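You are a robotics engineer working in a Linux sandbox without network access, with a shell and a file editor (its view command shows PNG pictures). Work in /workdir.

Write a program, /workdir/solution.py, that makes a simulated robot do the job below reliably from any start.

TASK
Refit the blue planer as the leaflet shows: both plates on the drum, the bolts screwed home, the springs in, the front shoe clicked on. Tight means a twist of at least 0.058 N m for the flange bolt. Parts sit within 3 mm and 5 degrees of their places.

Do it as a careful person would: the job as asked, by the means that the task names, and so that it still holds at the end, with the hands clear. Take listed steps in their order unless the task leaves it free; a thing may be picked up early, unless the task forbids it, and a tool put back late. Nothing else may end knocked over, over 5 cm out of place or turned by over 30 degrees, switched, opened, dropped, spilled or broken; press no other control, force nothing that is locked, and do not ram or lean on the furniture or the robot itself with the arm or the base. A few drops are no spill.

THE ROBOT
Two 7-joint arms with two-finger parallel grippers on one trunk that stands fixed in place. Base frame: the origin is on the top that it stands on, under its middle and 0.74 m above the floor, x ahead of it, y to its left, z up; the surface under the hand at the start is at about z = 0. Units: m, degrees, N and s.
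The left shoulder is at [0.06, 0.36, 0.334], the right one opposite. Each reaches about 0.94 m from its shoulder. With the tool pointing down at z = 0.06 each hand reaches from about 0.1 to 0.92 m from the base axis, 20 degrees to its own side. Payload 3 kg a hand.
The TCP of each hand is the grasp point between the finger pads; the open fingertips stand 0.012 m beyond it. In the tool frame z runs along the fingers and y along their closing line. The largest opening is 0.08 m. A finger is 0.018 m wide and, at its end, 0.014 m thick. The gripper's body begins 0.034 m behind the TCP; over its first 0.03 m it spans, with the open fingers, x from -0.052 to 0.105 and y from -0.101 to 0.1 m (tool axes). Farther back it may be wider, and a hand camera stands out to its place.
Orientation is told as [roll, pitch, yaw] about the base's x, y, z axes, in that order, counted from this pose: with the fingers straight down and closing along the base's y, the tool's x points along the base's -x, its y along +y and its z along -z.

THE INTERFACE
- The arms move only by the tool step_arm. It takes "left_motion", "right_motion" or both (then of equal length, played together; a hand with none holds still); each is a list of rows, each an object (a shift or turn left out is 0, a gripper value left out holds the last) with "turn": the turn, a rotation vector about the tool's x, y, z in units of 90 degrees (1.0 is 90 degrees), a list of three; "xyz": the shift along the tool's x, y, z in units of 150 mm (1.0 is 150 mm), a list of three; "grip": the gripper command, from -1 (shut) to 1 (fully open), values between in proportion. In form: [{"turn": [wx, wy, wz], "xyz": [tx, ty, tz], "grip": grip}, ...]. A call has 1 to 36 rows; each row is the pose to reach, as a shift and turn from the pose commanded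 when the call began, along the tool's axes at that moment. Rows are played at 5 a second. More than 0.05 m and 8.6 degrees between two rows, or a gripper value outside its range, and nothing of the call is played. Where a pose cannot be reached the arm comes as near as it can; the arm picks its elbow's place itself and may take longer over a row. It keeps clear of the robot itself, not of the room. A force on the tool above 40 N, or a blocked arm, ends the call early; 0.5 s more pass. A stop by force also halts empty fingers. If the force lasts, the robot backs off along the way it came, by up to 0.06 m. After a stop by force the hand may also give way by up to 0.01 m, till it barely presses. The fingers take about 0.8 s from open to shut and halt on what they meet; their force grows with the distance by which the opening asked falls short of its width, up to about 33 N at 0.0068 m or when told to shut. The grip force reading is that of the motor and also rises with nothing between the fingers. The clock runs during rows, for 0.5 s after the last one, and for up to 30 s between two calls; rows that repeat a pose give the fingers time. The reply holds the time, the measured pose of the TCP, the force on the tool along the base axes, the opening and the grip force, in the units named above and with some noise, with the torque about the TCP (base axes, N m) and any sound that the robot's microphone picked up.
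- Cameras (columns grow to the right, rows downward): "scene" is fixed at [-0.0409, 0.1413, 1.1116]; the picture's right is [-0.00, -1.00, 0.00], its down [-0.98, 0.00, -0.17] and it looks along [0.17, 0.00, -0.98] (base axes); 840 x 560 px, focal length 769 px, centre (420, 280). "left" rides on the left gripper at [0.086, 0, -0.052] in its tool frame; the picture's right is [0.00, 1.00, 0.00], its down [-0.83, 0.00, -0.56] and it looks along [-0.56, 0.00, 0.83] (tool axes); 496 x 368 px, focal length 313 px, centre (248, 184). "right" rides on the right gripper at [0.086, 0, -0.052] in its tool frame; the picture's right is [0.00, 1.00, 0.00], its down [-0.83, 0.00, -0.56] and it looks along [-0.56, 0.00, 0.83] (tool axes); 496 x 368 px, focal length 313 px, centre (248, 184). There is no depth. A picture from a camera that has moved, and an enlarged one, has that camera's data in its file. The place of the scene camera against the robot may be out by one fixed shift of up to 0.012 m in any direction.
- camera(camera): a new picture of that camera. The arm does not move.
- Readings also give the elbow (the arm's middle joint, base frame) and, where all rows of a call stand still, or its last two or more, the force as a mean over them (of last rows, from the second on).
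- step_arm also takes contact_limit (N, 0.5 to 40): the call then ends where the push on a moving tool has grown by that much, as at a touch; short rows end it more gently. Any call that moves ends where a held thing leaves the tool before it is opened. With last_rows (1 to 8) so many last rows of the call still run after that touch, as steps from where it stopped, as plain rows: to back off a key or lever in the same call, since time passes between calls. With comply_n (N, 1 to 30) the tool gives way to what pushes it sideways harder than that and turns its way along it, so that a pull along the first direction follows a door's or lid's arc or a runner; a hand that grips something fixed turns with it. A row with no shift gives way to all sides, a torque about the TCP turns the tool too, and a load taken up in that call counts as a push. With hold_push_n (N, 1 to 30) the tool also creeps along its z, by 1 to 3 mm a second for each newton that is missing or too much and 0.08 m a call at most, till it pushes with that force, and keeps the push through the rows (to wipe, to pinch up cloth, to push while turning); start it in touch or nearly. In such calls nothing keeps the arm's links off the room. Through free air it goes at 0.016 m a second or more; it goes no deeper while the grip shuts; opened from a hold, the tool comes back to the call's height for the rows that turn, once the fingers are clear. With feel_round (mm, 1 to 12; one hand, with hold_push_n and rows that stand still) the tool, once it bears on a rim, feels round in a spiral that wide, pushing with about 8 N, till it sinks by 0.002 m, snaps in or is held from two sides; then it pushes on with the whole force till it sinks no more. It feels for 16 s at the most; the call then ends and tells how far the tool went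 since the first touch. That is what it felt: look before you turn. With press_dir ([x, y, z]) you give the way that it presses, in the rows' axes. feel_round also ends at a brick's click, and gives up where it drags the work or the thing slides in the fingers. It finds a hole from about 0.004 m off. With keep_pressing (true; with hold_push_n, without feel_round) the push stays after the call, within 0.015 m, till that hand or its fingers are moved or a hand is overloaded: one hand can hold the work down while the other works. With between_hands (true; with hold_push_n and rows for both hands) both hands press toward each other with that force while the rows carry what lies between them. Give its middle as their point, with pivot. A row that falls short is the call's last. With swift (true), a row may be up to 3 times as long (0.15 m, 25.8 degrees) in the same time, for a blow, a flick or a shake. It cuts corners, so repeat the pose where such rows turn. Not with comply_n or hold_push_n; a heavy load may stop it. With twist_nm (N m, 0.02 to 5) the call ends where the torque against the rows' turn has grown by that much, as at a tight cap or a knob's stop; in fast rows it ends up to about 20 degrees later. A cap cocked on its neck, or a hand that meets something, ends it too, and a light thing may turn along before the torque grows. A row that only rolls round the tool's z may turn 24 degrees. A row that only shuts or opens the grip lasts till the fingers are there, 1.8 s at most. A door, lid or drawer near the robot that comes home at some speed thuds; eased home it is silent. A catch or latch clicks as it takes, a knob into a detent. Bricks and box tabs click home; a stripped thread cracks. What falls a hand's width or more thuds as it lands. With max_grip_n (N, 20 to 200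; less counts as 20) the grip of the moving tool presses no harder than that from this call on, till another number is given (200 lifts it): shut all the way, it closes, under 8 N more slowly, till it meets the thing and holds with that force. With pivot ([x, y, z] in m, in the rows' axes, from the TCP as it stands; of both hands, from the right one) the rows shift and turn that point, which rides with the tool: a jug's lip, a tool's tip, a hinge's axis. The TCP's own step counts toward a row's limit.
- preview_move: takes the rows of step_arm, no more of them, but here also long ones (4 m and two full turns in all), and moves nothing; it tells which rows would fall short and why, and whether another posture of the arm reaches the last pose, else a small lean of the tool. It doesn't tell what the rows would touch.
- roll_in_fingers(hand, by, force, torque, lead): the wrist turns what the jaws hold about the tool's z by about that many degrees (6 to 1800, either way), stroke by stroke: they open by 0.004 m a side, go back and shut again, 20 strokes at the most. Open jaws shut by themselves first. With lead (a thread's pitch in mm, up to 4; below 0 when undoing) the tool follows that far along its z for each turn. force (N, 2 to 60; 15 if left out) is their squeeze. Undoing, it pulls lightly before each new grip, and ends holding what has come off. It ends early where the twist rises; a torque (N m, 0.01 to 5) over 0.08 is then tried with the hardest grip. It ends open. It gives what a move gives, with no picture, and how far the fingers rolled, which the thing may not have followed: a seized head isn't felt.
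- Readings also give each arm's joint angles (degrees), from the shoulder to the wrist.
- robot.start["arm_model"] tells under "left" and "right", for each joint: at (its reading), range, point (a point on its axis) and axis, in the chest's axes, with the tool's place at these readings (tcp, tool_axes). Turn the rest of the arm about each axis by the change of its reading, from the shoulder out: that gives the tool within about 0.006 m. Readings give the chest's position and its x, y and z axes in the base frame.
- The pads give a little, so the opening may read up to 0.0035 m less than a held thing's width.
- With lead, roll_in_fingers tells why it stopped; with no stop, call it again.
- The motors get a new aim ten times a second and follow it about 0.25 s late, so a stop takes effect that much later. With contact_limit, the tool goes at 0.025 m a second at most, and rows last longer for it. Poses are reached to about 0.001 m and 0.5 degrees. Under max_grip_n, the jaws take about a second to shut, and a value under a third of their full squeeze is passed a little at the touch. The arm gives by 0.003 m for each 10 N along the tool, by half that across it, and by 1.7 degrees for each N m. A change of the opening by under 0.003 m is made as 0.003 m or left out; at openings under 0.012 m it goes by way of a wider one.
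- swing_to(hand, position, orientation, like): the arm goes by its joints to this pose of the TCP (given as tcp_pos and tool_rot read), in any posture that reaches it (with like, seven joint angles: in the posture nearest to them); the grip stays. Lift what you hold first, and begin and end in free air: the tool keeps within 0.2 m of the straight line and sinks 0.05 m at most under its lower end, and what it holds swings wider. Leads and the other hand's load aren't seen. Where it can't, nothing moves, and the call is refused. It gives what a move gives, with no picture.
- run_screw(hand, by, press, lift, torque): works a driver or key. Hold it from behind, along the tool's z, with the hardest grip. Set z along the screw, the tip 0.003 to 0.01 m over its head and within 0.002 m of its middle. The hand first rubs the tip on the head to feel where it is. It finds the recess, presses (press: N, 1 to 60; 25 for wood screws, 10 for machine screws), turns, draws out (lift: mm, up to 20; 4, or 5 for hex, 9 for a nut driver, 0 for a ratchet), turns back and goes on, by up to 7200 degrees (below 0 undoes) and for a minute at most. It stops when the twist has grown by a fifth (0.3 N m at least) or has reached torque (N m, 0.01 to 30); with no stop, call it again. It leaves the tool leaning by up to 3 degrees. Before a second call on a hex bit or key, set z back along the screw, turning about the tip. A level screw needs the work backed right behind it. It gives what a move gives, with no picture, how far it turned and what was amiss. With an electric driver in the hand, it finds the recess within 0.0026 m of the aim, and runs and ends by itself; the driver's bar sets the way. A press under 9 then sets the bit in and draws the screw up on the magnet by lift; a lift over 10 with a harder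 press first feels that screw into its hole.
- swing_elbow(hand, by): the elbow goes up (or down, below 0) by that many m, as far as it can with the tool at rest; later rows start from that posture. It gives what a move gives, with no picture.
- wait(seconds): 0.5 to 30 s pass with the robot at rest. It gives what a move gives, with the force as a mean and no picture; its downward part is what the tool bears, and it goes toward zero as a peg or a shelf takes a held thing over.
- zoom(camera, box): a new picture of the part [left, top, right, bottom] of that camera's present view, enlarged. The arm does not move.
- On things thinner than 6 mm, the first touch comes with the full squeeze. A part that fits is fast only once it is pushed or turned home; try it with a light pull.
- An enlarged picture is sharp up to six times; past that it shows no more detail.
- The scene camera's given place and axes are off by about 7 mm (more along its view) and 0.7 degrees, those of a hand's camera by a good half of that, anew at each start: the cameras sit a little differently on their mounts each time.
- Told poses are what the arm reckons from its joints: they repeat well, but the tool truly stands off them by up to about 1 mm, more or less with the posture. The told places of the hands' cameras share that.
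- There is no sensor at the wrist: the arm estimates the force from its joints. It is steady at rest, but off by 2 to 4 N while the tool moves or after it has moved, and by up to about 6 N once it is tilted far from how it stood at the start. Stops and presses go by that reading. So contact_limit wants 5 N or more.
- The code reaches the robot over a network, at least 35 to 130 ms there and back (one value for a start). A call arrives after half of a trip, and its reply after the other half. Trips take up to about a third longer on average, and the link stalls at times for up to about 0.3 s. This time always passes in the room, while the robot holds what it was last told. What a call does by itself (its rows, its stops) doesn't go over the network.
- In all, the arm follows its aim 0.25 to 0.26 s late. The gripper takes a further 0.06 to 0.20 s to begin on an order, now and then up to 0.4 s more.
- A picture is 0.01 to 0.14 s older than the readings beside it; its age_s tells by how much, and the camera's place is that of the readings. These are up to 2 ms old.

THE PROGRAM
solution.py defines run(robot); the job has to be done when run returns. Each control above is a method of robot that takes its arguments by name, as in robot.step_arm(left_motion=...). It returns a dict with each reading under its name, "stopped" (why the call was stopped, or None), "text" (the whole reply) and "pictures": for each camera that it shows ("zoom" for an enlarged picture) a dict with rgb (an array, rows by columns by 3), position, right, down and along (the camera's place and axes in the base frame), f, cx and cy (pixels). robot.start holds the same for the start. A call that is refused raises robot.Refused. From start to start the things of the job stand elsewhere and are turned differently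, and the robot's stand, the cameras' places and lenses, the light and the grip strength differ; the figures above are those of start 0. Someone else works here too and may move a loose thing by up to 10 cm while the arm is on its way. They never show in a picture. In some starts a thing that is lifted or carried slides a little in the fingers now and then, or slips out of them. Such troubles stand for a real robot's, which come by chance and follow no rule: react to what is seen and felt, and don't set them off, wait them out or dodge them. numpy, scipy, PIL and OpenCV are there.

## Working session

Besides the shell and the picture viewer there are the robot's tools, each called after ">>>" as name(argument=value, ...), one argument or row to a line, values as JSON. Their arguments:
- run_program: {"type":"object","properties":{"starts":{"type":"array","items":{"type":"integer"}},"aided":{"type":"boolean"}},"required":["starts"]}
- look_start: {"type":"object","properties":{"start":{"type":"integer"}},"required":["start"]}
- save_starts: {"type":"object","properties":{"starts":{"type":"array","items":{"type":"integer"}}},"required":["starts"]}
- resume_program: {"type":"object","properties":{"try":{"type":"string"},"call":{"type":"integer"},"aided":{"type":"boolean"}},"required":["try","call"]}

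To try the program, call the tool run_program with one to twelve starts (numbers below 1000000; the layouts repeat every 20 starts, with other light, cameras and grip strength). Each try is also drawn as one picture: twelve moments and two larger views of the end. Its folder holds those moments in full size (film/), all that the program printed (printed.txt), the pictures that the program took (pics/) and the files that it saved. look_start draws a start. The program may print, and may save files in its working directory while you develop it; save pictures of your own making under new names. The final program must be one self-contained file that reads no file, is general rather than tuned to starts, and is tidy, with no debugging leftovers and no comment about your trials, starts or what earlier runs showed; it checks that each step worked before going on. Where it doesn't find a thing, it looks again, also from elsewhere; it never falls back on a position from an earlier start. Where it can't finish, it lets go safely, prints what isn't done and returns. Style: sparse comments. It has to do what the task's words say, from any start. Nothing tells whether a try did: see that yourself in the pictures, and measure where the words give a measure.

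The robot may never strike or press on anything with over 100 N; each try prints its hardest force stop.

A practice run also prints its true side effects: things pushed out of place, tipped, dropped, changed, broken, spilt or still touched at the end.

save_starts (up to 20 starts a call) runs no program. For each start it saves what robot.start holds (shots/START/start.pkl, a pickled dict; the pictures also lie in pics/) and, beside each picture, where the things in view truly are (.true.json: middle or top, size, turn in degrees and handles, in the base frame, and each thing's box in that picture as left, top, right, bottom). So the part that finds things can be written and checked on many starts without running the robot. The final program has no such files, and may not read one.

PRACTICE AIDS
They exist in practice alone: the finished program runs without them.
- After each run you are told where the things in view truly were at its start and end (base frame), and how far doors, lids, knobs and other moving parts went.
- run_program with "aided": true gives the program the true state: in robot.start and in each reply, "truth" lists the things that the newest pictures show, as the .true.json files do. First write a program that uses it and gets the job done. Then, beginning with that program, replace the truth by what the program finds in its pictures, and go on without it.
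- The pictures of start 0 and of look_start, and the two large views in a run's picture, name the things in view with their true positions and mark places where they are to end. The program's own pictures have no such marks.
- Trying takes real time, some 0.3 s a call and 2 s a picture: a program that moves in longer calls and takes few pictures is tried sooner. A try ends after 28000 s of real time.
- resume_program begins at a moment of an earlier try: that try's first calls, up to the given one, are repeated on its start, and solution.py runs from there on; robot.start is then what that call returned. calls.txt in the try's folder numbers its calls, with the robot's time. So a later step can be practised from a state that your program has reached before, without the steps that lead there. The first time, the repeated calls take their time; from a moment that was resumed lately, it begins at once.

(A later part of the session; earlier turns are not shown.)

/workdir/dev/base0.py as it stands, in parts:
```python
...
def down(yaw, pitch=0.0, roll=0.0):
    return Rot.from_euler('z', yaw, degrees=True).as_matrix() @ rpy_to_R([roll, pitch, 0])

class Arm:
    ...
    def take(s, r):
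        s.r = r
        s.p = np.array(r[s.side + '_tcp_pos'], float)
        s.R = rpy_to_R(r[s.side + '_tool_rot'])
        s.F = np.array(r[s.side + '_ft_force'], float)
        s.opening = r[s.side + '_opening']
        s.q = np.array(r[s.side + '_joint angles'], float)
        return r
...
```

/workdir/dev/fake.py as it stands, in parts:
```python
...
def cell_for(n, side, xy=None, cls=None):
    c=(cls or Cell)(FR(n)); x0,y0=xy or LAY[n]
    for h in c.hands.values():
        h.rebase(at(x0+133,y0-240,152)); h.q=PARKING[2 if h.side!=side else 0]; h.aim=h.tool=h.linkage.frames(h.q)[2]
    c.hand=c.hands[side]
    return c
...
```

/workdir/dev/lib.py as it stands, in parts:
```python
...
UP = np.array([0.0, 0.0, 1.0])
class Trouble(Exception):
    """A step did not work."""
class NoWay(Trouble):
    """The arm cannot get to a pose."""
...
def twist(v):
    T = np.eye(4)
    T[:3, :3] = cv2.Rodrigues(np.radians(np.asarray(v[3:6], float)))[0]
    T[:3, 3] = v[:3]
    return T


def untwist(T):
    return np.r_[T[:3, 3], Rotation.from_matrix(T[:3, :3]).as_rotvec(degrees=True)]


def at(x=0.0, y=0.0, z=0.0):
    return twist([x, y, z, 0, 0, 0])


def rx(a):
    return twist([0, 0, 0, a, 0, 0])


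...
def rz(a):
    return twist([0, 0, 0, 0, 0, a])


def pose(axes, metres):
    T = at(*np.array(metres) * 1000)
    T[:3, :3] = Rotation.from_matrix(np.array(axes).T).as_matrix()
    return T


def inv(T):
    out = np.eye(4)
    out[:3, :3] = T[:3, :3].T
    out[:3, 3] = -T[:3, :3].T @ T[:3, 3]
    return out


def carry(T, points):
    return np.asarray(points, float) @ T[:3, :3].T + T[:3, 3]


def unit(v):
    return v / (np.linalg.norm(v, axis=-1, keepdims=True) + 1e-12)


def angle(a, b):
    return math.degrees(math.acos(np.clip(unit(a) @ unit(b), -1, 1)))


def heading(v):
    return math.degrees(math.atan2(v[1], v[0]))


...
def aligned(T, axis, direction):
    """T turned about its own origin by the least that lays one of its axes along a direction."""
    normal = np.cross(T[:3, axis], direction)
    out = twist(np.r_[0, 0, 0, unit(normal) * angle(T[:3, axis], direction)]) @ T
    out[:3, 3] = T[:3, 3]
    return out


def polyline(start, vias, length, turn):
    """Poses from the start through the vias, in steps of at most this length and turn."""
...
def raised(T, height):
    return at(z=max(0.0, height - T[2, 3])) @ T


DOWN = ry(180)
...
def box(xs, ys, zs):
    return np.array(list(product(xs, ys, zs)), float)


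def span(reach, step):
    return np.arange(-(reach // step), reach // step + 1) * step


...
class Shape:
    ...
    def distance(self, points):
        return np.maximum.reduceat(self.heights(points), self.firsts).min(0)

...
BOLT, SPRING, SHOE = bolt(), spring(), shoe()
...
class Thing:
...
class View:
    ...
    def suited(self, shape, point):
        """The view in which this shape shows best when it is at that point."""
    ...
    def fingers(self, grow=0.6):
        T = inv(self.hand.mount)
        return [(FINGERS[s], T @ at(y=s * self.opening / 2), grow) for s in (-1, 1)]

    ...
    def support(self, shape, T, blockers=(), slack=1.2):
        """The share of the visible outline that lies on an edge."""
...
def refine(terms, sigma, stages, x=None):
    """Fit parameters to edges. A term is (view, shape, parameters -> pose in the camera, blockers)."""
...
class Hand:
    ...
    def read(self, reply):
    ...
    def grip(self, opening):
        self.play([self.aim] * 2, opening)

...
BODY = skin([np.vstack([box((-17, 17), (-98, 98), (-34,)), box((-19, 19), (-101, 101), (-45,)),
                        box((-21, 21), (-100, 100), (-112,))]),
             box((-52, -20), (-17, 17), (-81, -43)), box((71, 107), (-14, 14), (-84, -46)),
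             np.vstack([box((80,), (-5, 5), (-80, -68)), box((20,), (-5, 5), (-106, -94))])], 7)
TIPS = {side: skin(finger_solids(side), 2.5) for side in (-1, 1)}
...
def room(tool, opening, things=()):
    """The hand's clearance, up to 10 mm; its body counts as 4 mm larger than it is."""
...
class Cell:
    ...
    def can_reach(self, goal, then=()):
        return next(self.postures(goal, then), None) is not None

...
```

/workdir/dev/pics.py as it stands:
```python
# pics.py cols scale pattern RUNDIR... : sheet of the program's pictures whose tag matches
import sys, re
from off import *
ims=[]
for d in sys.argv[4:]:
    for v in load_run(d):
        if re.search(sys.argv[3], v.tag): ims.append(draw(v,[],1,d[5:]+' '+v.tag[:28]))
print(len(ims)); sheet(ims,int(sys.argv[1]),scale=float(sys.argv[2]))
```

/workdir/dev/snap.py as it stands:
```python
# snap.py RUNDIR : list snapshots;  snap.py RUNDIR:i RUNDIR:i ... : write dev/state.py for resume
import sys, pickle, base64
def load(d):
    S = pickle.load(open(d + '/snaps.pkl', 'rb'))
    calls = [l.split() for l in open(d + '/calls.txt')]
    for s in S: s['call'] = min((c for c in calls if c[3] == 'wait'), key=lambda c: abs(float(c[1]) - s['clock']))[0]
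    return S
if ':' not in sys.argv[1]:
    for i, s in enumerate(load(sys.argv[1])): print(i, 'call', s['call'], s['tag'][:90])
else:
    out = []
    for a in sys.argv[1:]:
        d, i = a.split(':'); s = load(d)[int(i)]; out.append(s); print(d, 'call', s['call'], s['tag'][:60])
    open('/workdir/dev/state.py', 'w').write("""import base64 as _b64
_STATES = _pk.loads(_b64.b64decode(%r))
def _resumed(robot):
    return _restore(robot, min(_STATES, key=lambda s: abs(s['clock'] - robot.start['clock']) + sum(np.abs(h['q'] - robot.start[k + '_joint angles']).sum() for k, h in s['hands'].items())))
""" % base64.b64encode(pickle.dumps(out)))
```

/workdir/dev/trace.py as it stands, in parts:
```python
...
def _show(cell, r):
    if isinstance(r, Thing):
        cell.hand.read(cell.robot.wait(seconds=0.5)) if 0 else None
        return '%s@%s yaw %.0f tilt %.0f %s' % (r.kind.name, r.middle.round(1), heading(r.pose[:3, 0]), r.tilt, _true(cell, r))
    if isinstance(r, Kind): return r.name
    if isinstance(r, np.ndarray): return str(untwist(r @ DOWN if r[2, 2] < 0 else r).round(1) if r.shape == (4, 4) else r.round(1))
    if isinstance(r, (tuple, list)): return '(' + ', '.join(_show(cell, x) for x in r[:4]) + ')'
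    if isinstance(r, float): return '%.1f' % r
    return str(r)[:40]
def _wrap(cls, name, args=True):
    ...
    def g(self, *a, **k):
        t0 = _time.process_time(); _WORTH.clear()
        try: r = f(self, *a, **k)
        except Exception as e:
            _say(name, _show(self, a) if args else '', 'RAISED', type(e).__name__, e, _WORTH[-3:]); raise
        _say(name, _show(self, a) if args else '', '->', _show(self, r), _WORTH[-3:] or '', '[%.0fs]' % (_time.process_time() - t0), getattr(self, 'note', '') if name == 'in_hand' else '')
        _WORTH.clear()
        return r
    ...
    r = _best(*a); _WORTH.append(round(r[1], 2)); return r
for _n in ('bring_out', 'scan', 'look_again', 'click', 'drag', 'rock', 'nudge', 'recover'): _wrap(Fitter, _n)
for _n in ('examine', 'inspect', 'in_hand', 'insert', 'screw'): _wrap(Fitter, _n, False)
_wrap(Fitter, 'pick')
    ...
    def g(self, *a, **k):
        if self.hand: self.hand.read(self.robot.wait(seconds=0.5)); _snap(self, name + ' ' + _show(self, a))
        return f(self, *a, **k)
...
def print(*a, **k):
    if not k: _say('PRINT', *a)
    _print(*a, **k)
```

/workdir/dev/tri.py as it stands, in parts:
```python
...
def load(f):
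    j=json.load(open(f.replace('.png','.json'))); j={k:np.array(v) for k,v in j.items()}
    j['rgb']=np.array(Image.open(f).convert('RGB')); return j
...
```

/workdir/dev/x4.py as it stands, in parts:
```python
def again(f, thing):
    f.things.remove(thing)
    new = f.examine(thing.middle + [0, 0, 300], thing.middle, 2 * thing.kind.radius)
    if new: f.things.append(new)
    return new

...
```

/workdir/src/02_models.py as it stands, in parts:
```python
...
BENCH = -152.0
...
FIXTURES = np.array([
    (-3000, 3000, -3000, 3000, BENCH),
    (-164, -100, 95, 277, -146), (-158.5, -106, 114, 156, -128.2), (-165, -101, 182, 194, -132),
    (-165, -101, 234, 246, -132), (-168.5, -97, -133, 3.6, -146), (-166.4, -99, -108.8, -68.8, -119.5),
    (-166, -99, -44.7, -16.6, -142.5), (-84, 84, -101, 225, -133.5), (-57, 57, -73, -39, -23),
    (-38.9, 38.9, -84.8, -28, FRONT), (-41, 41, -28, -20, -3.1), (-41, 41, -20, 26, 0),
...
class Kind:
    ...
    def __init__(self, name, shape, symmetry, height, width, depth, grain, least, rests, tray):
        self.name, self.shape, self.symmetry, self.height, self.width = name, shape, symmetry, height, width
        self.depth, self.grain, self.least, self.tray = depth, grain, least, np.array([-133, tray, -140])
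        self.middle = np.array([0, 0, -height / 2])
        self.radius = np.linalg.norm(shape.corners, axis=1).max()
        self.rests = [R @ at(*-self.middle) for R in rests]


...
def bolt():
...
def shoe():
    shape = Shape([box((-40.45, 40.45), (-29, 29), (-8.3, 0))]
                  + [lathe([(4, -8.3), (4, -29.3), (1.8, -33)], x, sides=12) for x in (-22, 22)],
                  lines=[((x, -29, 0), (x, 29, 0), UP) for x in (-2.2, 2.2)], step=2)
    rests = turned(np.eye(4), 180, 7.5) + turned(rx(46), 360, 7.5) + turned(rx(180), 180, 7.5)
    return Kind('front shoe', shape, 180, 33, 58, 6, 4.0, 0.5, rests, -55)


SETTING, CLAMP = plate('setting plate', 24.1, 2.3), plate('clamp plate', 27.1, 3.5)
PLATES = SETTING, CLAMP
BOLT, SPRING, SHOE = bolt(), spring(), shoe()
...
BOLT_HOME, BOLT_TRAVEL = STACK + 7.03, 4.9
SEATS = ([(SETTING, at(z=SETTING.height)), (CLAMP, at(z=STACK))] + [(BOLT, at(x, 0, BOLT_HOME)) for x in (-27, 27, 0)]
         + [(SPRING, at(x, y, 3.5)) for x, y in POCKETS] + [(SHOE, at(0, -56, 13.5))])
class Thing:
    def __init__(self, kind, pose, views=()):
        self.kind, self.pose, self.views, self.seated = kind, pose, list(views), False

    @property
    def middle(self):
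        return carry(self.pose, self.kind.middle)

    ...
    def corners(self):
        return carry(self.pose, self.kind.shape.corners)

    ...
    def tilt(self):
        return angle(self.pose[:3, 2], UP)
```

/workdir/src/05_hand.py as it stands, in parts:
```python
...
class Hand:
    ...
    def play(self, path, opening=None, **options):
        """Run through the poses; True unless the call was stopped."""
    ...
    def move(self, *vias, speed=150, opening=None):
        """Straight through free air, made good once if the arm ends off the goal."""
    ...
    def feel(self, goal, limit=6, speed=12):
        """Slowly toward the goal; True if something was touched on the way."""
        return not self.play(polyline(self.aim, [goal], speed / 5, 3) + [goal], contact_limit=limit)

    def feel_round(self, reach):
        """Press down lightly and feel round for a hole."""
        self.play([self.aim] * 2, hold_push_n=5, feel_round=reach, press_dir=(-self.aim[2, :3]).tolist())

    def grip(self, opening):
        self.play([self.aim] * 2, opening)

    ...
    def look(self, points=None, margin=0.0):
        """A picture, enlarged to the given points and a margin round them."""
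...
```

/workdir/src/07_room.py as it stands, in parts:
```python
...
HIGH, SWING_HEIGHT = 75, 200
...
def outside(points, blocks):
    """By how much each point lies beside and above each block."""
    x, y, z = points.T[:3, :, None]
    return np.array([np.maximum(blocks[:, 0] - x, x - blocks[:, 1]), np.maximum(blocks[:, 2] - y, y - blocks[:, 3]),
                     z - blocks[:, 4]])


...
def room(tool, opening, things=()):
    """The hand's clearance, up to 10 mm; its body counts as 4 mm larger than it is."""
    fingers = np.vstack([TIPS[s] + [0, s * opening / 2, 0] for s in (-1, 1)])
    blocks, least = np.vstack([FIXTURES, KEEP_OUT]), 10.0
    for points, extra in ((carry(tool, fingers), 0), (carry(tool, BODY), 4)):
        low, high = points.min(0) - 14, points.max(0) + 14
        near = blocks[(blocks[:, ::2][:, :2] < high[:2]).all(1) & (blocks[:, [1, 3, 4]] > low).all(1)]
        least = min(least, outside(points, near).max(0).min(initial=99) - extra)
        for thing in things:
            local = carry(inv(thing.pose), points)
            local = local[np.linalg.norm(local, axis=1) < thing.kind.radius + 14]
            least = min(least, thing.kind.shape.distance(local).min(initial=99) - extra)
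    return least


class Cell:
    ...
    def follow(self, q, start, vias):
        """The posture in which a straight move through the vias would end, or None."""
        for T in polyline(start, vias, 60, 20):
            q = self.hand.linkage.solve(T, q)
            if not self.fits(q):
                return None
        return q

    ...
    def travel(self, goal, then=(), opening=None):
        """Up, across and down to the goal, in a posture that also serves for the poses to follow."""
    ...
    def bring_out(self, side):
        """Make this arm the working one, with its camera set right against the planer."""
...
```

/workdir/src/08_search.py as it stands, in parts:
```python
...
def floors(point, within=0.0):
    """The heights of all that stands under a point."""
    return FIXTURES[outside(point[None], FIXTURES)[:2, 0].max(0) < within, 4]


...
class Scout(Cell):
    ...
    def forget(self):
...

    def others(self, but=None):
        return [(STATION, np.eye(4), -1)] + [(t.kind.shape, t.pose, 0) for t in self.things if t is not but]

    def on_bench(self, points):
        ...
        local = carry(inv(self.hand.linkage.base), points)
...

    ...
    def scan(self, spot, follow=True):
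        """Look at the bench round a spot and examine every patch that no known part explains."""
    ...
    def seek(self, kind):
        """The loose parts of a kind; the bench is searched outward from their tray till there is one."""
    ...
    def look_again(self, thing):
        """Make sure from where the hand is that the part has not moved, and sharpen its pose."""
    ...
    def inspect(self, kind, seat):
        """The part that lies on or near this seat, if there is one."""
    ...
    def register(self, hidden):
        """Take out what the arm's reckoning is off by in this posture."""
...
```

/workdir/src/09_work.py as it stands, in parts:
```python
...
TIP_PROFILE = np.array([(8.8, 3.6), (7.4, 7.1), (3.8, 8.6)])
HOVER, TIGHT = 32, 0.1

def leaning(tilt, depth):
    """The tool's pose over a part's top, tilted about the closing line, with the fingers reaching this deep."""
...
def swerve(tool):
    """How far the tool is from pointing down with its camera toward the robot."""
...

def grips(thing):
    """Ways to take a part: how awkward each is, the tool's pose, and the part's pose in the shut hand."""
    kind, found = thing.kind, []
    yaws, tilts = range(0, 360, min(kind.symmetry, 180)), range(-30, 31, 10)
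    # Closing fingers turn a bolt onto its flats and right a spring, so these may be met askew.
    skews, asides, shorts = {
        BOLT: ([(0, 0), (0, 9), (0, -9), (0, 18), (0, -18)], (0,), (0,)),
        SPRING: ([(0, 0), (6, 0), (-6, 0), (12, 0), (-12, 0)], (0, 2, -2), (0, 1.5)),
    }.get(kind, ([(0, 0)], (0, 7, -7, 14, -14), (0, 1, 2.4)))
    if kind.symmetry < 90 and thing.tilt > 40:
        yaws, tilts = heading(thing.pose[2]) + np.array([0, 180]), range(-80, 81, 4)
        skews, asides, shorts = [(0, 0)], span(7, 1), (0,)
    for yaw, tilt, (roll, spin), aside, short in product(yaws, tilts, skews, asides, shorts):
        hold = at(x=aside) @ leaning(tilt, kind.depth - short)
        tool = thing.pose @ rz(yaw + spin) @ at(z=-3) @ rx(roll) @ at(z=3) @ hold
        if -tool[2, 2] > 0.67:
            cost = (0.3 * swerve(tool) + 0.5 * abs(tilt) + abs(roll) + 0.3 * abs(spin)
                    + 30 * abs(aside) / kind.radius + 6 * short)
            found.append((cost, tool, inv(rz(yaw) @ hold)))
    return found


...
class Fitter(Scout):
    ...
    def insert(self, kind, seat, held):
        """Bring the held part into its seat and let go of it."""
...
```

View /workdir/view/a.png

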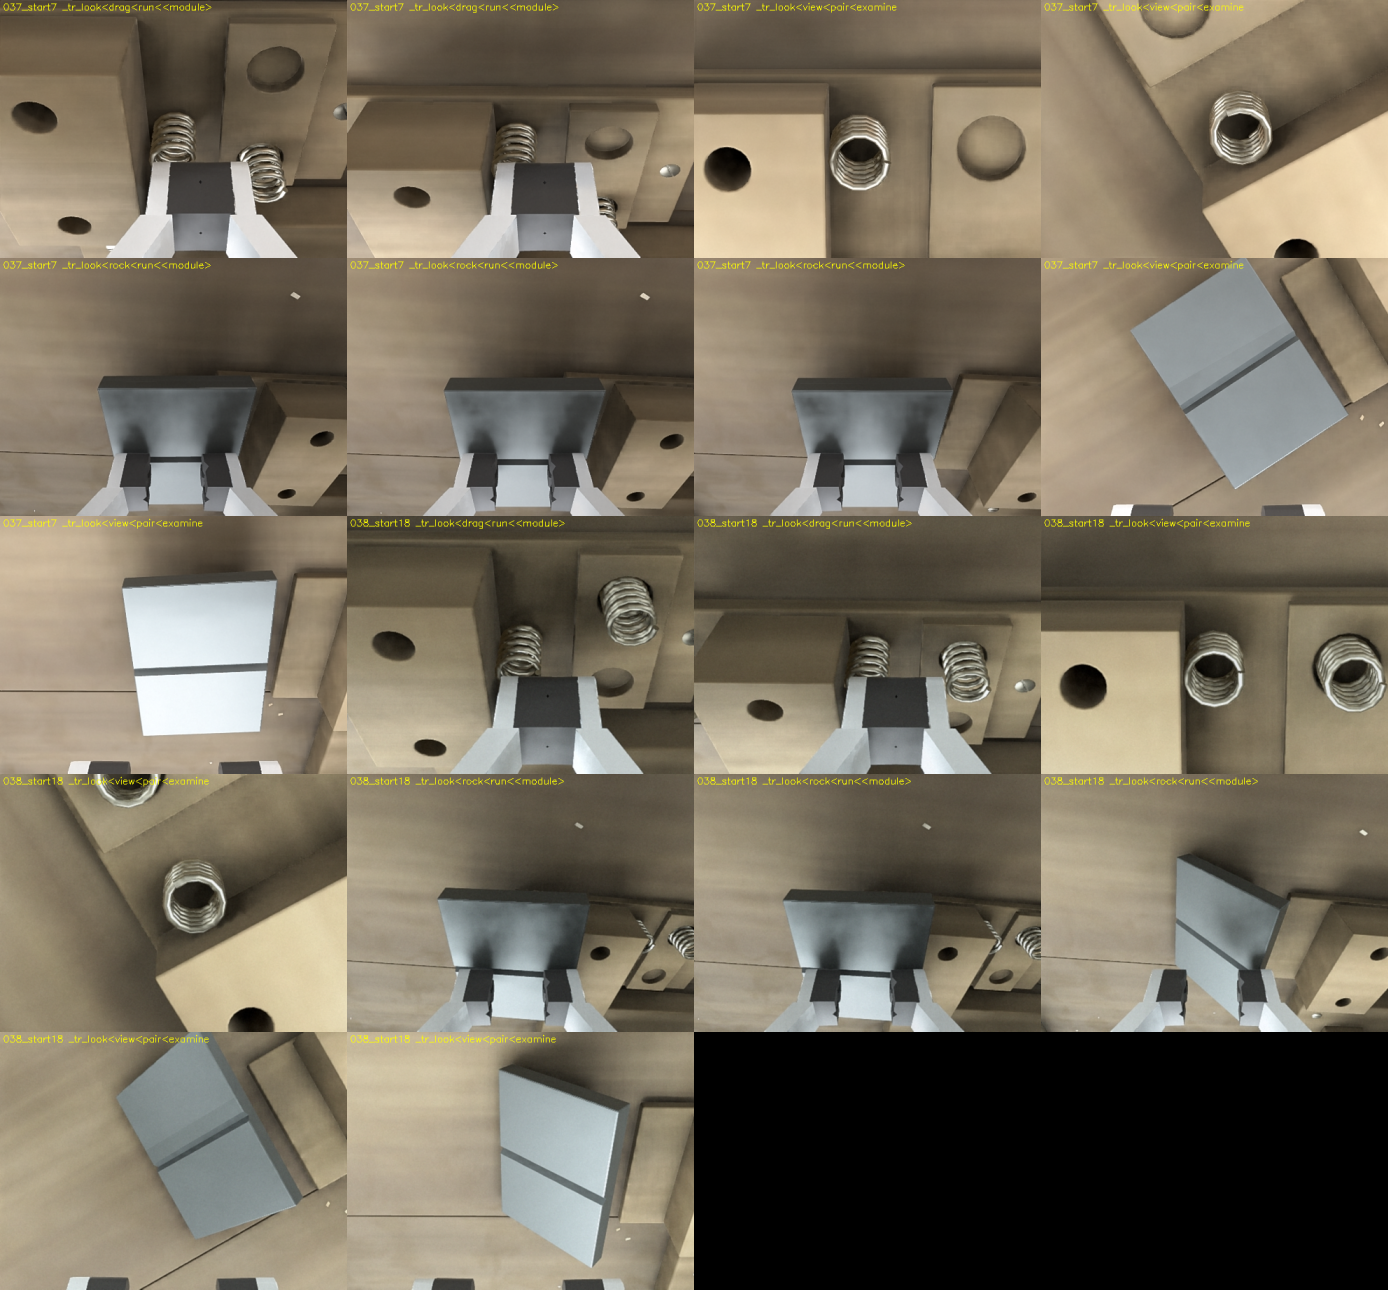

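```bash
cd /workdir
cp -r src dev/src_v2
python3 - <<'E'
import re
p='/workdir/src/09_work.py'
s=open(p).read()
head=s[:s.index('def grips(thing)')]
new=head+'''class Grip:
    """A way to take a part: the tool's pose, the part's pose in the shut hand and its width there."""

    def __init__(self, thing, tool, held, width, cost):
        self.thing, self.kind, self.tool, self.held, self.width, self.cost = thing, thing.kind, tool, held, width, cost
        self.opening, self.on_hex = width, thing.kind is BOLT and width == BOLT.width


def grips(thing):
    """The ways to take a part, the least awkward first."""
    kind, found = thing.kind, []
    ends, width, depth = [np.eye(4)], kind.width, kind.depth
    yaws, tilts = range(0, 360, min(kind.symmetry, 180)), range(-30, 31, 10)
    # Closing fingers turn a bolt onto its flats and right a spring, so these may be met askew.
    skews, asides, shorts = {
        BOLT: ([(0, 0), (0, 9), (0, -9), (0, 18), (0, -18)], (0,), (0, 1.5)),
        SPRING: ([(0, 0), (6, 0), (-6, 0), (12, 0), (-12, 0)], (0, 2, -2), (0, 1.5)),
    }.get(kind, ([(0, 0)], (0, 7, -7, 14, -14), (0, 1, 2.4)))
    if thing.lying:
        tilts, skews, asides, shorts = range(-150, 151, 5), [(0, 0)], span(5, 1), (0,)
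        if kind is BOLT:
            width, depth = FLANGE, 11.3
        else:
            ends.append(at(z=-kind.height) @ rx(180))
    for end in ends:
        if thing.lying:
            yaws = heading((thing.pose @ end)[2]) + np.array([0, 180])
        for yaw, tilt, (roll, spin), aside, short in product(yaws, tilts, skews, asides, shorts):
            hold = at(x=aside) @ leaning(tilt, depth - short)
            tool = thing.pose @ end @ rz(yaw + spin) @ at(z=-3) @ rx(roll) @ at(z=3) @ hold
            if -tool[2, 2] > 0.67:
                cost = (0.3 * swerve(tool) + 0.5 * abs(tilt) + abs(roll) + 0.3 * abs(spin)
                        + 30 * abs(aside) / kind.radius + 6 * short)
                found.append(Grip(thing, tool, inv(rz(yaw) @ hold), width, cost))
    return sorted(found, key=lambda grip: grip.cost)
'''
open('/tmp/new_head.py','w').write(new)
E
python3 - <<'E'
import sys,time; sys.path.insert(0,'/workdir/dev')
from fake import *
c=cell_for(7,'left',cls=Fitter)
th=Thing(SPRING,at(-127,-60,-129))
t=time.time(); g=grips(th); print(len(g),time.time()-t)
t=time.time(); r=[room(x[1],21,[]) for x in g[:1000]]; print(time.time()-t)
t=time.time(); r=[c.can_reach(at(z=32)@x[1],[x[1]]) for x in g[:100]]; print(time.time()-t)
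print(len(BODY),len(TIPS[1]))
E
```

```text
5040 0.996884822845459
0.6794009208679199
3.129084348678589
1371 740
```

```bash
cd /workdir && cp /tmp/new_head.py src/09_work.py && cat >> src/09_work.py <<'E'


def entries(kind, seat):
    """The poses in which a part is let go: plates lean to clear the rear sole, bolts stand on their thread."""
    if kind in PLATES:
        edge = at(0, -kind.width / 2, -kind.height)
        return [seat @ edge @ rx(17) @ inv(edge)]
    return [at(z=BOLT_TRAVEL * (kind is BOLT)) @ seat @ rz(a) for a in range(0, 360, 15 if kind.round else 180)]


def turning(tool, axis, by, step=15):
    """Poses that turn the tool about an upright line through a point."""
    count = max(1, math.ceil(abs(by) / step))
    return [at(*axis) @ rz(by * (i + 1) / count) @ at(*-axis) @ tool for i in range(count)]


class Porter(Scout):
    """Takes parts up and sets them down."""

    def __init__(self, robot):
        super().__init__(robot)
        self.taken = None

    def roomy(self, ways, tiers=((7, 2.0), (5.5, 1.0), (4, 0.2))):
        """The grips that leave the hand room, the roomiest first, one for each way of turning the tool."""
        seen = set()
        for (spare, least), grip in product(tiers, ways):
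            turn = (grip.thing, *grip.tool[:3, :3].round(1).ravel())
            if turn not in seen and room(grip.tool, grip.width + spare, self.besides(grip.thing)) > least:
                seen.add(turn)
                grip.opening = grip.width + spare
                yield grip

    def settings(self, grip, goals):
        """Tool poses that bring the held part to one of the goals, each with the poses to follow."""
        short = at(z={BOLT: 0 if grip.on_hex else 1.5, SPRING: 3, SHOE: 2}.get(grip.kind, 7))
        for tool in sorted((T @ inv(grip.held) for T in goals), key=lambda T: swerve(rz(-30 * grip.on_hex) @ T)):
            then = [tool] + (turning(tool, (tool @ grip.held)[:3, 3], -60) if grip.on_hex else [])
            if (-tool[2, 2] > 0.6 and all(room(short @ T, grip.width + 4, self.besides(grip.thing)) > 0.5 for T in then)
                    and self.can_reach(at(z=HOVER) @ tool, then)):
                yield tool, then

    def serves(self, grip, goals):
        return (any(-(T @ inv(grip.held))[2, 2] > 0.6 for T in goals)
                and self.can_reach(at(z=HOVER) @ grip.tool, [grip.tool]) and any(self.settings(grip, goals)))

    def holds(self, grip):
        return -3.5 < self.hand.opening - grip.width < 1.5

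    def pick(self, grip):
        hand, thing = self.hand, grip.thing
        before = Thing(thing.kind, thing.pose)
        self.look_again(thing)
        moved = at(*thing.middle - before.middle) if thing.kind.round else thing.pose @ inv(before.pose)
        tool = grip.tool = moved @ grip.tool
        hand.move(at(z=thing.kind.depth + 8) @ tool, speed=60, opening=grip.opening)
        if hand.feel(tool, 6, 20) and hand.tool[2, 3] - tool[2, 3] > 2:
            raise Trouble(f'the fingers met something on their way to the {thing.kind.name}')
        hand.grip(0)
        if not self.holds(grip):
            raise Trouble(f'the {thing.kind.name} was not gripped')
        self.things.remove(thing)
        self.taken = tool
        hand.move(at(z=HOVER) @ hand.aim, speed=40)

    def in_hand(self, grip):
        """The part's pose in the fingers."""
        hand, kind, held = self.hand, grip.kind, grip.held
        if not self.holds(grip):
            raise Trouble(f'the {kind.name} has left the fingers')
        view = hand.look(carry(hand.tool @ held, kind.shape.corners), 5)
        view, pad = view.suited(kind.shape, carry(hand.tool @ held, kind.middle)), at(z=9)

        def place(x):
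            return inv(hand.mount) @ pad @ twist(x) @ inv(pad) @ held

        x = refine([(view, kind.shape, place, view.fingers())], [0.3, 0.1, 0.3, 0.5, 1, 0.5],
                   kind.grain * np.array([0.7, 0.4, 0.25, 0.15]))
        self.note = x, view.support(kind.shape, place(x), view.fingers()) / kind.least
        return hand.mount @ place(x)

    def insert(self, grip, goals):
        """Set the held part down and let go of it; a bolt that is held by its head is started on its thread."""
        hand, kind = self.hand, grip.kind
        tool, then = next(self.settings(grip, goals), (None, None))
        if tool is None:
            raise NoWay(f'the {kind.name} cannot be set down')
        part = tool @ grip.held
        self.travel(at(z=HOVER + 10 * (kind is SHOE)) @ tool, then)
        held = self.in_hand(grip)
        self.register(Thing(kind, hand.tool @ held))
        tool = part @ inv(held)
        clear, short = {BOLT: (9, 2.5), SPRING: (12, 5), SHOE: (30, 5)}.get(kind, (11, 8))
        hand.move(at(z=clear) @ tool, speed=60)
        hand.feel(at(z=-2) @ tool, 5.5, 10)
        if hand.tool[2, 3] - tool[2, 3] > short and kind not in PLATES:
            hand.feel_round(3)
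        if hand.tool[2, 3] - tool[2, 3] > short:
            raise Trouble(f'the {kind.name} did not go in')
        if grip.on_hex:
            hand.move(at(z=-1) @ hand.aim)
            hand.play(turning(hand.aim, part[:3, 3], -60, 7.5))
        hand.grip(grip.width + 4)
        self.taken = None
        hand.move(hand.aim @ at(z=-HOVER) if kind in PLATES else at(z=HOVER) @ hand.aim, speed=50)

    def bring(self, things, goals):
        """Carry one of the parts to one of the goals; False if there is no way to."""
        ways = sorted((grip for thing in things for grip in grips(thing)), key=lambda grip: grip.cost)
        for grip in islice((grip for grip in self.roomy(ways) if self.serves(grip, goals)), 12):
            if self.approach(grip.tool, [], grip.opening + 14 * grip.kind.round):
                self.pick(grip)
                self.insert(grip, goals)
                return True
        return False

    def approach(self, tool, then, opening):
        """Go to a place just over the tool's pose; False if there is no way to."""
        with suppress(NoWay):
            self.travel(at(z=HOVER) @ tool, [tool, *then], opening)
            return True
        return False

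    def recover(self):
        """Put back what is held, draw the hand up and forget where the loose parts were."""
        hand, taken, self.taken = self.hand, self.taken, None
        with suppress(Trouble, self.robot.Refused):
            hand.aim = hand.tool
            if taken is not None and hand.opening > 2:
                hand.move(at(z=HOVER) @ hand.aim, speed=50)
                self.travel(at(z=HOVER) @ taken)
                hand.feel(taken, 6, 20)
            hand.grip(max(hand.opening, 12) + 4)
            hand.move(at(z=HOVER) @ hand.aim, speed=50)
        self.forget()
E
cat > src/10_shift.py <<'E'


# ---------------------------------------------------------------- parts that lie awkwardly

def rocking(shoe):
    """The poses of a leaning shoe, high side at +y, as it turns up about the tips of its pegs."""
    T, pegs = shoe.pose @ rz(180 * (shoe.pose[2, 1] < 0)), at(z=-SHOE.height)
    return [T @ pegs @ rx(-a) @ inv(pegs) for a in np.linspace(-4, heading(T[2, 2:0:-1]), 16)]


def on_the_bench(thing, T, spot):
    """The part turned as in T, with its middle over the spot and its foot on the bench."""
    copy = Thing(thing.kind, T, real=thing)
    copy.pose = at(*(spot - copy.middle)[:2], BENCH - copy.corners[:, 2].min()) @ T
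    return copy


class Shifter(Porter):
    """Gets a part into a place and a pose from which it can be taken to its seat."""

    def handy(self, thing, goals):
        ways = self.roomy(grips(thing)[:600], [(7, 3.5)])
        return any(self.serves(grip, goals) for grip in islice(ways, 12))

    def distances(self, thing, shift=(0, 0, 0)):
        """How far a part would be from each thing round it after this shift."""
        points = carry(thing.pose, thing.kind.shape.points[::2]) + shift
        return np.r_[outside(points, FIXTURES).max(0).min(0),
                     [t.kind.shape.distance(carry(inv(t.pose), points)).min() for t in self.besides(thing)]]

    def standing(self, shoe, shift):
        """The shoe once shifted and rocked up on the open bench, or None if it has no room there."""
        T = rocking(shoe)[-1]
        copy = on_the_bench(shoe, at(*T[:3, 3]) @ rz(heading(T[:3, 0])), T[:3, 3] + shift)
        return copy if self.distances(copy)[1:].min() > 3 else None

    def shifts(self, thing):
        """Straight free ways along which a part can slide, the shortest first, and the part at their ends."""
        kind, foot = thing.kind, thing.corners[:, 2].min()
        floor, now = floors(thing.middle).max(), self.distances(thing).clip(None, 2.5) - 0.3
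        if kind is not SHOE and foot < floor - 2.5:
            return
        steps = span(63, 3 * kind.grain)
        for shift in sorted(box(steps, steps, (0,)), key=np.linalg.norm)[1:]:
            end = thing.middle + shift
            if ((kind is SHOE or floors(end, -6).max() == floor) and self.on_bench(end[None])[0]
                    and all((self.distances(thing, share * shift) > now).all() for share in (1, 0.5, 0.25, 0.75))):
                copy = self.standing(thing, shift) if kind is SHOE else Thing(kind, at(*shift) @ thing.pose, real=thing)
                if copy:
                    yield shift, copy

    def presses(self, thing, tools, opening, path):
        """Those tool poses from which the hand has room and reach for a path of shifts."""
        for least, tool in product((3, 1), sorted(tools, key=swerve)):
            poses = [at(*shift) @ tool for shift in path]
            if (all(room(T, opening, self.besides(thing)) > least for T in poses)
                    and self.can_reach(at(z=HOVER) @ poses[0], poses)):
                yield poses

    def drag(self, thing, goals):
        """Slide a part under the fingertips to where it can be gripped."""
        hand, kind = self.hand, thing.kind
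        top, yaws, asides, opening = np.r_[thing.middle[:2], thing.corners[:, 2].max()], (0, 180), (0,), 0
        if kind.round:
            yaws, asides = range(0, 360, 30), (0, 5, -5, 9, -9)
        else:
            yaws = heading(thing.pose[:3, 0]) + np.array(yaws)
        if kind is SHOE:
            top, opening = (carry(rocking(thing)[1], (0, 29, 0)), 0) if thing.tilt > 20 else (thing.pose[:3, 3], SPREAD)
        for shift, copy in islice(self.shifts(thing), 150):
            if self.handy(copy, goals):
                tools = [at(*top - 4 * unit(shift)) @ rz(yaw) @ at(y=aside) @ leaning(tilt, 0)
                         for yaw, aside, tilt in product(yaws, asides, range(-30, 31, 10))]
                for poses in islice(self.presses(thing, tools, opening, [0 * shift, shift / 2, shift]), 3):
                    if self.approach(poses[0], poses[1:], opening):
                        self.look_again(thing)
                        hand.move(at(z=4) @ poses[0], speed=40)
                        hand.feel(at(z=-3) @ poses[0], 6, 10)
                        hand.wipe(shift + 3 * unit(shift))
                        return thing.middle + shift
        return None

    def rock(self, shoe, goals):
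        """Stand a leaning shoe on its pegs: one fingertip leads its high side down till both bear on it."""
        hand, copy = self.hand, self.standing(shoe, np.zeros(3))
        if not copy or not self.handy(copy, goals):
            return None
        turns = rocking(shoe)
        path = [carry(T, (0, 26, 0)) - carry(turns[-1], (0, 26, 0)) for T in turns]
        tools = [turns[-1] @ rz(yaw) @ leaning(tilt, 0) for yaw, tilt in product((0, 180), range(-30, 31, 10))]
        for poses in islice(self.presses(shoe, tools, SPREAD, path), 3):
            if self.approach(poses[0], poses[-1:], SPREAD):
                self.look_again(shoe)
                hand.move(at(z=3) @ poses[0], speed=40)
                hand.play(poses + poses[-1:])
                hand.feel(at(z=-8) @ hand.aim, 6, 10)
                return copy.middle
        return None

    def lay(self, thing, goals):
        """Lay a fallen part down anew on the open bench, a bolt with its head raised."""
        lean = math.radians(70 if thing.kind is BOLT else 90)
        level = aligned(thing.pose, 2, unit(thing.pose[:3, 2] * [1, 1, 0]) * math.sin(lean) + UP * math.cos(lean))
        spots = box(span(250, 50), span(300, 50), (BENCH,))
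        spots = [spot for spot in spots[self.on_bench(spots)] if floors(spot, 30).max() == BENCH]
        for spot in sorted(spots, key=lambda spot: np.linalg.norm(spot - thing.middle))[:16]:
            copies = [on_the_bench(thing, rz(yaw) @ level, spot) for yaw in range(0, 360, 30)]
            poses = [c.pose for c in copies if self.distances(c)[1:].min() > 20 and self.handy(c, goals)]
            if poses and self.bring([thing], poses):
                return spot
        return None

    def shift(self, things, goals):
        """Improve matters for one of the parts, and find it again."""
        for thing in things:
            leans = thing.kind is SHOE and thing.tilt > 20
            for way in [self.lay] * thing.lying + [self.rock] * leans + [self.drag]:
                spot = way(thing, goals)
                if spot is not None:
                    self.hand.move(at(z=5) @ self.hand.aim, speed=10)
                    self.hand.move(at(z=HOVER) @ self.hand.aim, speed=50)
                    self.things = self.besides(thing)
                    return self.scan(spot)
        raise NoWay(f'there is no way to grip the {things[0].kind.name}')
E
cat > src/11_fit.py <<'E'


# ---------------------------------------------------------------- the job

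def in_place(thing, seat, beside, above, turn):
    """Whether a part is within these mm and degrees of a seat."""
    kind = thing.kind
    off = thing.middle - carry(seat, kind.middle)
    yaw = (heading(thing.pose[:3, 0]) + kind.symmetry / 2) % kind.symmetry - kind.symmetry / 2
    return np.hypot(*off[:2]) < beside and off[2] < above and thing.tilt < turn and (kind.round or abs(yaw) < turn)


class Fitter(Shifter):
    """Brings the parts to their seats and makes them fast."""

    def fetch(self, kind, seat):
        goals = entries(kind, seat)
        for _ in range(6):
            things = self.seek(kind)
            if self.bring(things, goals):
                return
            self.shift(things, goals)
        raise NoWay(f'the {kind.name} cannot be got at')

    def screw(self, bolt, seat):
        """Turn a started bolt home, a sixth of a turn at a time; True if it came tight."""
        hand, top = self.hand, min(bolt.pose[2, 3], seat[2, 3] + BOLT_TRAVEL)

        def tool(yaw, top):
            return at(*seat[:2, 3], max(top, seat[2, 3])) @ rz(yaw) @ leaning(0, BOLT.depth)

        for start in (30, -150):
            stroke = [tool(start - a, 0) for a in (0, 30, 60)]
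            if self.can_reach(at(z=HOVER) @ stroke[0], stroke):
                break
        yaw = start - (start + 5 - heading(bolt.pose[:3, 0])) % 60 + 5
        self.travel(tool(yaw, top + 12), stroke, 16)
        if hand.feel(tool(yaw, top), 6, 15) and hand.tool[2, 3] > tool(yaw, top + 2)[2, 3]:
            raise Trouble('the fingers met something on their way to the bolt')
        for _ in range(38):
            by = max(10, yaw - start + 60)
            tight = hand.roll(by, TIGHT)
            if tight:
                break
            yaw, top = yaw - by + 60, top - by / 360
            hand.play(turning(hand.aim, seat[:3, 3], 40, 20) + [tool(yaw, top)] * 2, 16)
        hand.move(at(z=HOVER) @ hand.aim, speed=50)
        return tight

    def click(self, seat):
        """Press the shoe down with the fingertips, a little harder each time; True if it was heard to take."""
        hand = self.hand
        tools = [seat @ rz(yaw) @ leaning(0, 0) for yaw in (0, 180, 90, -90)]
        if not any(self.can_reach(at(z=HOVER) @ T, [T]) and self.approach(T, [], 12) for T in tools):
            raise NoWay('the shoe cannot be pressed')
        hand.move(at(z=8 - HOVER) @ hand.aim, speed=60)
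        hand.feel(at(z=-10) @ hand.aim, 6, 10)
        for _ in range(9):
            hand.play([at(z=-1.3) @ hand.aim] * 2)
            heard = 'snap' in hand.text or 'click' in hand.text
            if heard or hand.stopped:
                break
        hand.move(at(z=HOVER + 10) @ hand.aim, speed=50)
        return heard

    def fasten(self, thing, seat):
        """Make a part that lies on its seat fast; the part as it is then seen, if it is home."""
        kind = thing.kind
        if kind is BOLT and in_place(thing, seat, 2.5, 8, 14):
            thing = self.screw(thing, seat) and self.inspect(kind, seat)
        elif kind is SHOE and in_place(thing, seat, 2.5, 5, 5):
            thing = self.click(seat) and self.inspect(kind, seat)
        elif kind in (BOLT, SHOE):
            return None
        return thing if thing and in_place(thing, seat, *((2, 4.5, 8) if kind is SPRING else (1.6, 1.5, 3))) else None

    def fit_part(self, kind, seat):
        sides = ['left', 'right'] if kind in (SPRING, SHOE) else ['right', 'left']
        for attempt in range(4):
            try:
                self.bring_out(sides[0])
                thing = self.inspect(kind, seat) if attempt else None
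                if thing is None:
                    self.fetch(kind, seat)
                    thing = self.inspect(kind, seat)
                thing = thing and self.fasten(thing, seat)
                if not thing:
                    raise Trouble(f'the {kind.name} is not home')
                thing.seated = True
                return self.things.append(thing)
            except (Trouble, self.robot.Refused) as trouble:
                print(f'Trying again: {trouble}.')
                self.recover()
                if isinstance(trouble, NoWay):
                    sides.reverse()
        raise Trouble(f'the {kind.name} could not be fitted')


def run(robot):
    fitter = Fitter(robot)
    for kind, seat in SEATS:
        try:
            fitter.fit_part(kind, seat)
        except Trouble as trouble:
            print(trouble)
    fitter.hand.move(raised(fitter.hand.aim, SWING_HEIGHT))
E
python3 - <<'E'
def sub(p,a,b):
    p='/workdir/src/'+p; s=open(p).read(); assert s.count(a)==1,(p,a,s.count(a)); open(p,'w').write(s.replace(a,b))
sub('09_work.py',"HOVER, TIGHT = 32, 0.1","HOVER, SPREAD, FLANGE, TIGHT = 32, 23.4, 14, 0.1")
sub('02_models.py',"""    def __init__(self, kind, pose, views=()):
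        self.kind, self.pose, self.views, self.seated = kind, pose, list(views), False
""",'''    """A part at a pose; one that is only thought of names the real one."""

    def __init__(self, kind, pose, views=(), real=None):
        self.kind, self.pose, self.views, self.real, self.seated = kind, pose, list(views), real or self, False
''')
sub('02_models.py',"""        return angle(self.pose[:3, 2], UP)
""","""        return angle(self.pose[:3, 2], UP)

    @property
    def lying(self):
        return self.kind.round and self.tilt > 40
""")
sub('02_models.py',"        self.middle = np.array([0, 0, -height / 2])","        self.middle, self.round = np.array([0, 0, -height / 2]), symmetry < 90")
sub('08_search.py',"""    def others(self, but=None):
""","""    def besides(self, thing):
        return [other for other in self.things if other is not thing.real]

    def others(self, but=None):
""")
sub('05_hand.py',"    def grip(self, opening):",'''    def wipe(self, shift):
        """Move across while pressing down lightly."""
        self.play(polyline(self.aim, [at(*shift) @ self.aim], 2, 3), hold_push_n=6, press_dir=(-self.aim[2, :3]).tolist())

    def grip(self, opening):''')
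sub('07_room.py',"""    \"\"\"The hand's clearance, up to 10 mm; its body counts as 4 mm larger than it is.\"\"\"""",
"""    \"\"\"The hand's clearance, up to 10 mm; its body counts as 4 mm larger, a height under its fingers threefold.\"\"\"""")
sub('07_room.py',"for points, extra in ((carry(tool, fingers), 0), (carry(tool, BODY), 4)):","for points, extra, weight in ((carry(tool, fingers), 0, 3), (carry(tool, BODY), 4, 1)):")
sub('07_room.py',"least = min(least, outside(points, near).max(0).min(initial=99) - extra)","least = min(least, (outside(points, near) * [[[1]], [[1]], [[weight]]]).max(0).min(initial=99) - extra)")
E
python3 - <<'E'
p='/workdir/dev/trace.py'; s=open(p).read()
s=s.replace("    if isinstance(r, Kind): return r.name\n","    if isinstance(r, Kind): return r.name\n    if isinstance(r, Grip): return 'grip %s tool %s o %.1f' % (_show(cell, r.thing), _show(cell, r.tool), r.opening)\n")
s=s.replace("for _n in ('bring_out', 'scan', 'look_again', 'click', 'drag', 'rock', 'nudge', 'recover'): _wrap(Fitter, _n)","for _n in ('bring_out', 'scan', 'look_again', 'click', 'nudge', 'recover'): _wrap(Fitter, _n)")
s=s.replace("for _n in ('examine', 'inspect', 'in_hand', 'insert', 'screw'):","for _n in ('examine', 'inspect', 'in_hand', 'insert', 'screw', 'drag', 'rock', 'lay'):")
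open(p,'w').write(s)
E
cat > dev/t2.py <<'E'
# offline planning on scouted states
from fake import *
import sys
class Done(Exception): pass
def plan(c,kind,seat):
    goals=entries(kind,seat)
    things=[t for t in c.things if t.kind is kind]
    def approach(tool,then,opening):
        f=sys._getframe(1)
        raise Done('%s tool %s o %.1f %s'%(f.f_code.co_name,untwist(tool@DOWN).round(0),opening,f.f_locals.get('shift',''))+(' at %s'%f.f_back.f_locals.get('spot') if f.f_back.f_code.co_name=='lay' else ''))
    c.approach=approach
    t0=time.time()
    try:
        c.bring(things,goals); c.shift(things,goals)
    except (Done,NoWay) as e: print('   ',c.hand.side,[t.middle.round() for t in things],e,'[%.0fs]'%(time.time()-t0),flush=True)
kinds={k.name:k for k in (SETTING,CLAMP,BOLT,SPRING,SHOE)}
if __name__=='__main__':
  for n in map(int,sys.argv[1:]):
    S=pickle.load(open(f'runs/036_start{n}/snaps.pkl','rb'))[-1]; print(n)
    c=cell_for(n,'left',cls=Fitter)
    all_=[Thing(kinds[k],T) for k,T,_ in S['things']]
    for t in all_:
        c.things=[t]+[o for o in all_ if o.kind is SHOE and o is not t]
        plan(c,t.kind,[s for k,s in SEATS if k is t.kind][0])
E
dev/build.sh; nproc; for n in 0 5 12 16 18 7 8 6; do python3 dev/t2.py $n > /tmp/o$n.txt 2>&1 & done; wait; for n in 0 5 12 16 18 7 8 6; do cat /tmp/o$n.txt; done
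```

```text
2
0
    left [array([-137., -162., -138.])] drag tool [-137. -148.  -94.   -1.   20.    6.] o 0.0 [  0. -12.   0.] [5s]
    left [array([-130.,  -63., -138.])] there is no way to grip the spring [336s]
    left [array([-115.,  -33., -138.])] bring tool [-116.  -34. -124.    5.  -11.  -16.] o 35.0  [2s]
5
    left [array([-147., -128., -134.])] drag tool [-143. -121.  -89.   -0.   -0.  -15.] o 0.0 [-36. -24.   0.] [3s]
    left [array([-152.,  -32., -138.])] bring tool [-152.  -32. -124.    0.    0.   14.] o 35.0  [5s]
    left [array([-113.,  -32., -138.])] there is no way to grip the spring [56s]
12
    left [array([-134., -147., -134.])] there is no way to grip the front shoe [52s]
    left [array([-105.,  -55., -138.])] drag tool [-103.  -50. -116.    0.  -20.    0.] o 0.0 [-48.   0.   0.] [194s]
    left [array([-156.,  -52., -138.])] bring tool [-158.  -51. -124.  -10.   -8.   75.] o 35.0  [5s]
16
    left [array([-136., -146., -134.])] drag tool [-139. -138.  -88.   -4.   10.   43.] o 0.0 [  0. -36.   0.] [1s]
    left [array([-153.,  -57., -138.])] bring tool [-155.  -57. -124.    9.   -9.  -89.] o 35.0  [7s]
    left [array([-114.,  -31., -138.])] bring tool [-115.  -31. -123.   -0.  -20.   -1.] o 35.0  [8s]
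18
    left [array([-145., -142., -134.])] drag tool [-143. -133.  -89.    0.   -0.    6.] o 0.0 [-12. -24.   0.] [2s]
    left [array([-152.,  -32., -138.])] bring tool [-152.  -32. -124.    0.   -0.   -2.] o 35.0  [5s]
    left [array([-132.,  -63., -138.])] there is no way to grip the spring [347s]
7
    left [array([-138., -163., -138.])] drag tool [-139. -149.  -95.    0.   -0.    3.] o 0.0 [  0. -12.   0.] [3s]
    left [array([-127.,  -60., -138.])] drag tool [-123.  -52. -117.    0.   -0.    0.] o 0.0 [-27.   6.   0.] [293s]
    left [array([-114.,  -31., -138.])] bring tool [-115.  -31. -123.   -1.  -20.   -4.] o 35.0  [4s]
8
    left [array([-125., -153., -138.])] drag tool [-127. -139.  -95.    0.   -0.    9.] o 0.0 [  0. -24.   0.] [4s]
    left [array([-115.,  -30., -138.])] bring tool [-116.  -30. -123.   -2.  -20.  -12.] o 35.0  [7s]
    left [array([-152.,  -32., -138.])] bring tool [-152.  -32. -124.    0.   -0.   -3.] o 35.0  [5s]
6
    left [array([-126., -145., -133.])] bring tool [-126. -148. -110.    6.    6.  -89.] o 65.0  [0s]
    left [array([-115.,  -31., -138.])] bring tool [-115.  -32. -124.    5.  -11.  -17.] o 35.0  [7s]
    left [array([-128.,  -61., -138.])] drag tool [-124.  -53. -117.    0.   -0.    0.] o 0.0 [-27.   6.   0.] [297s]
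```

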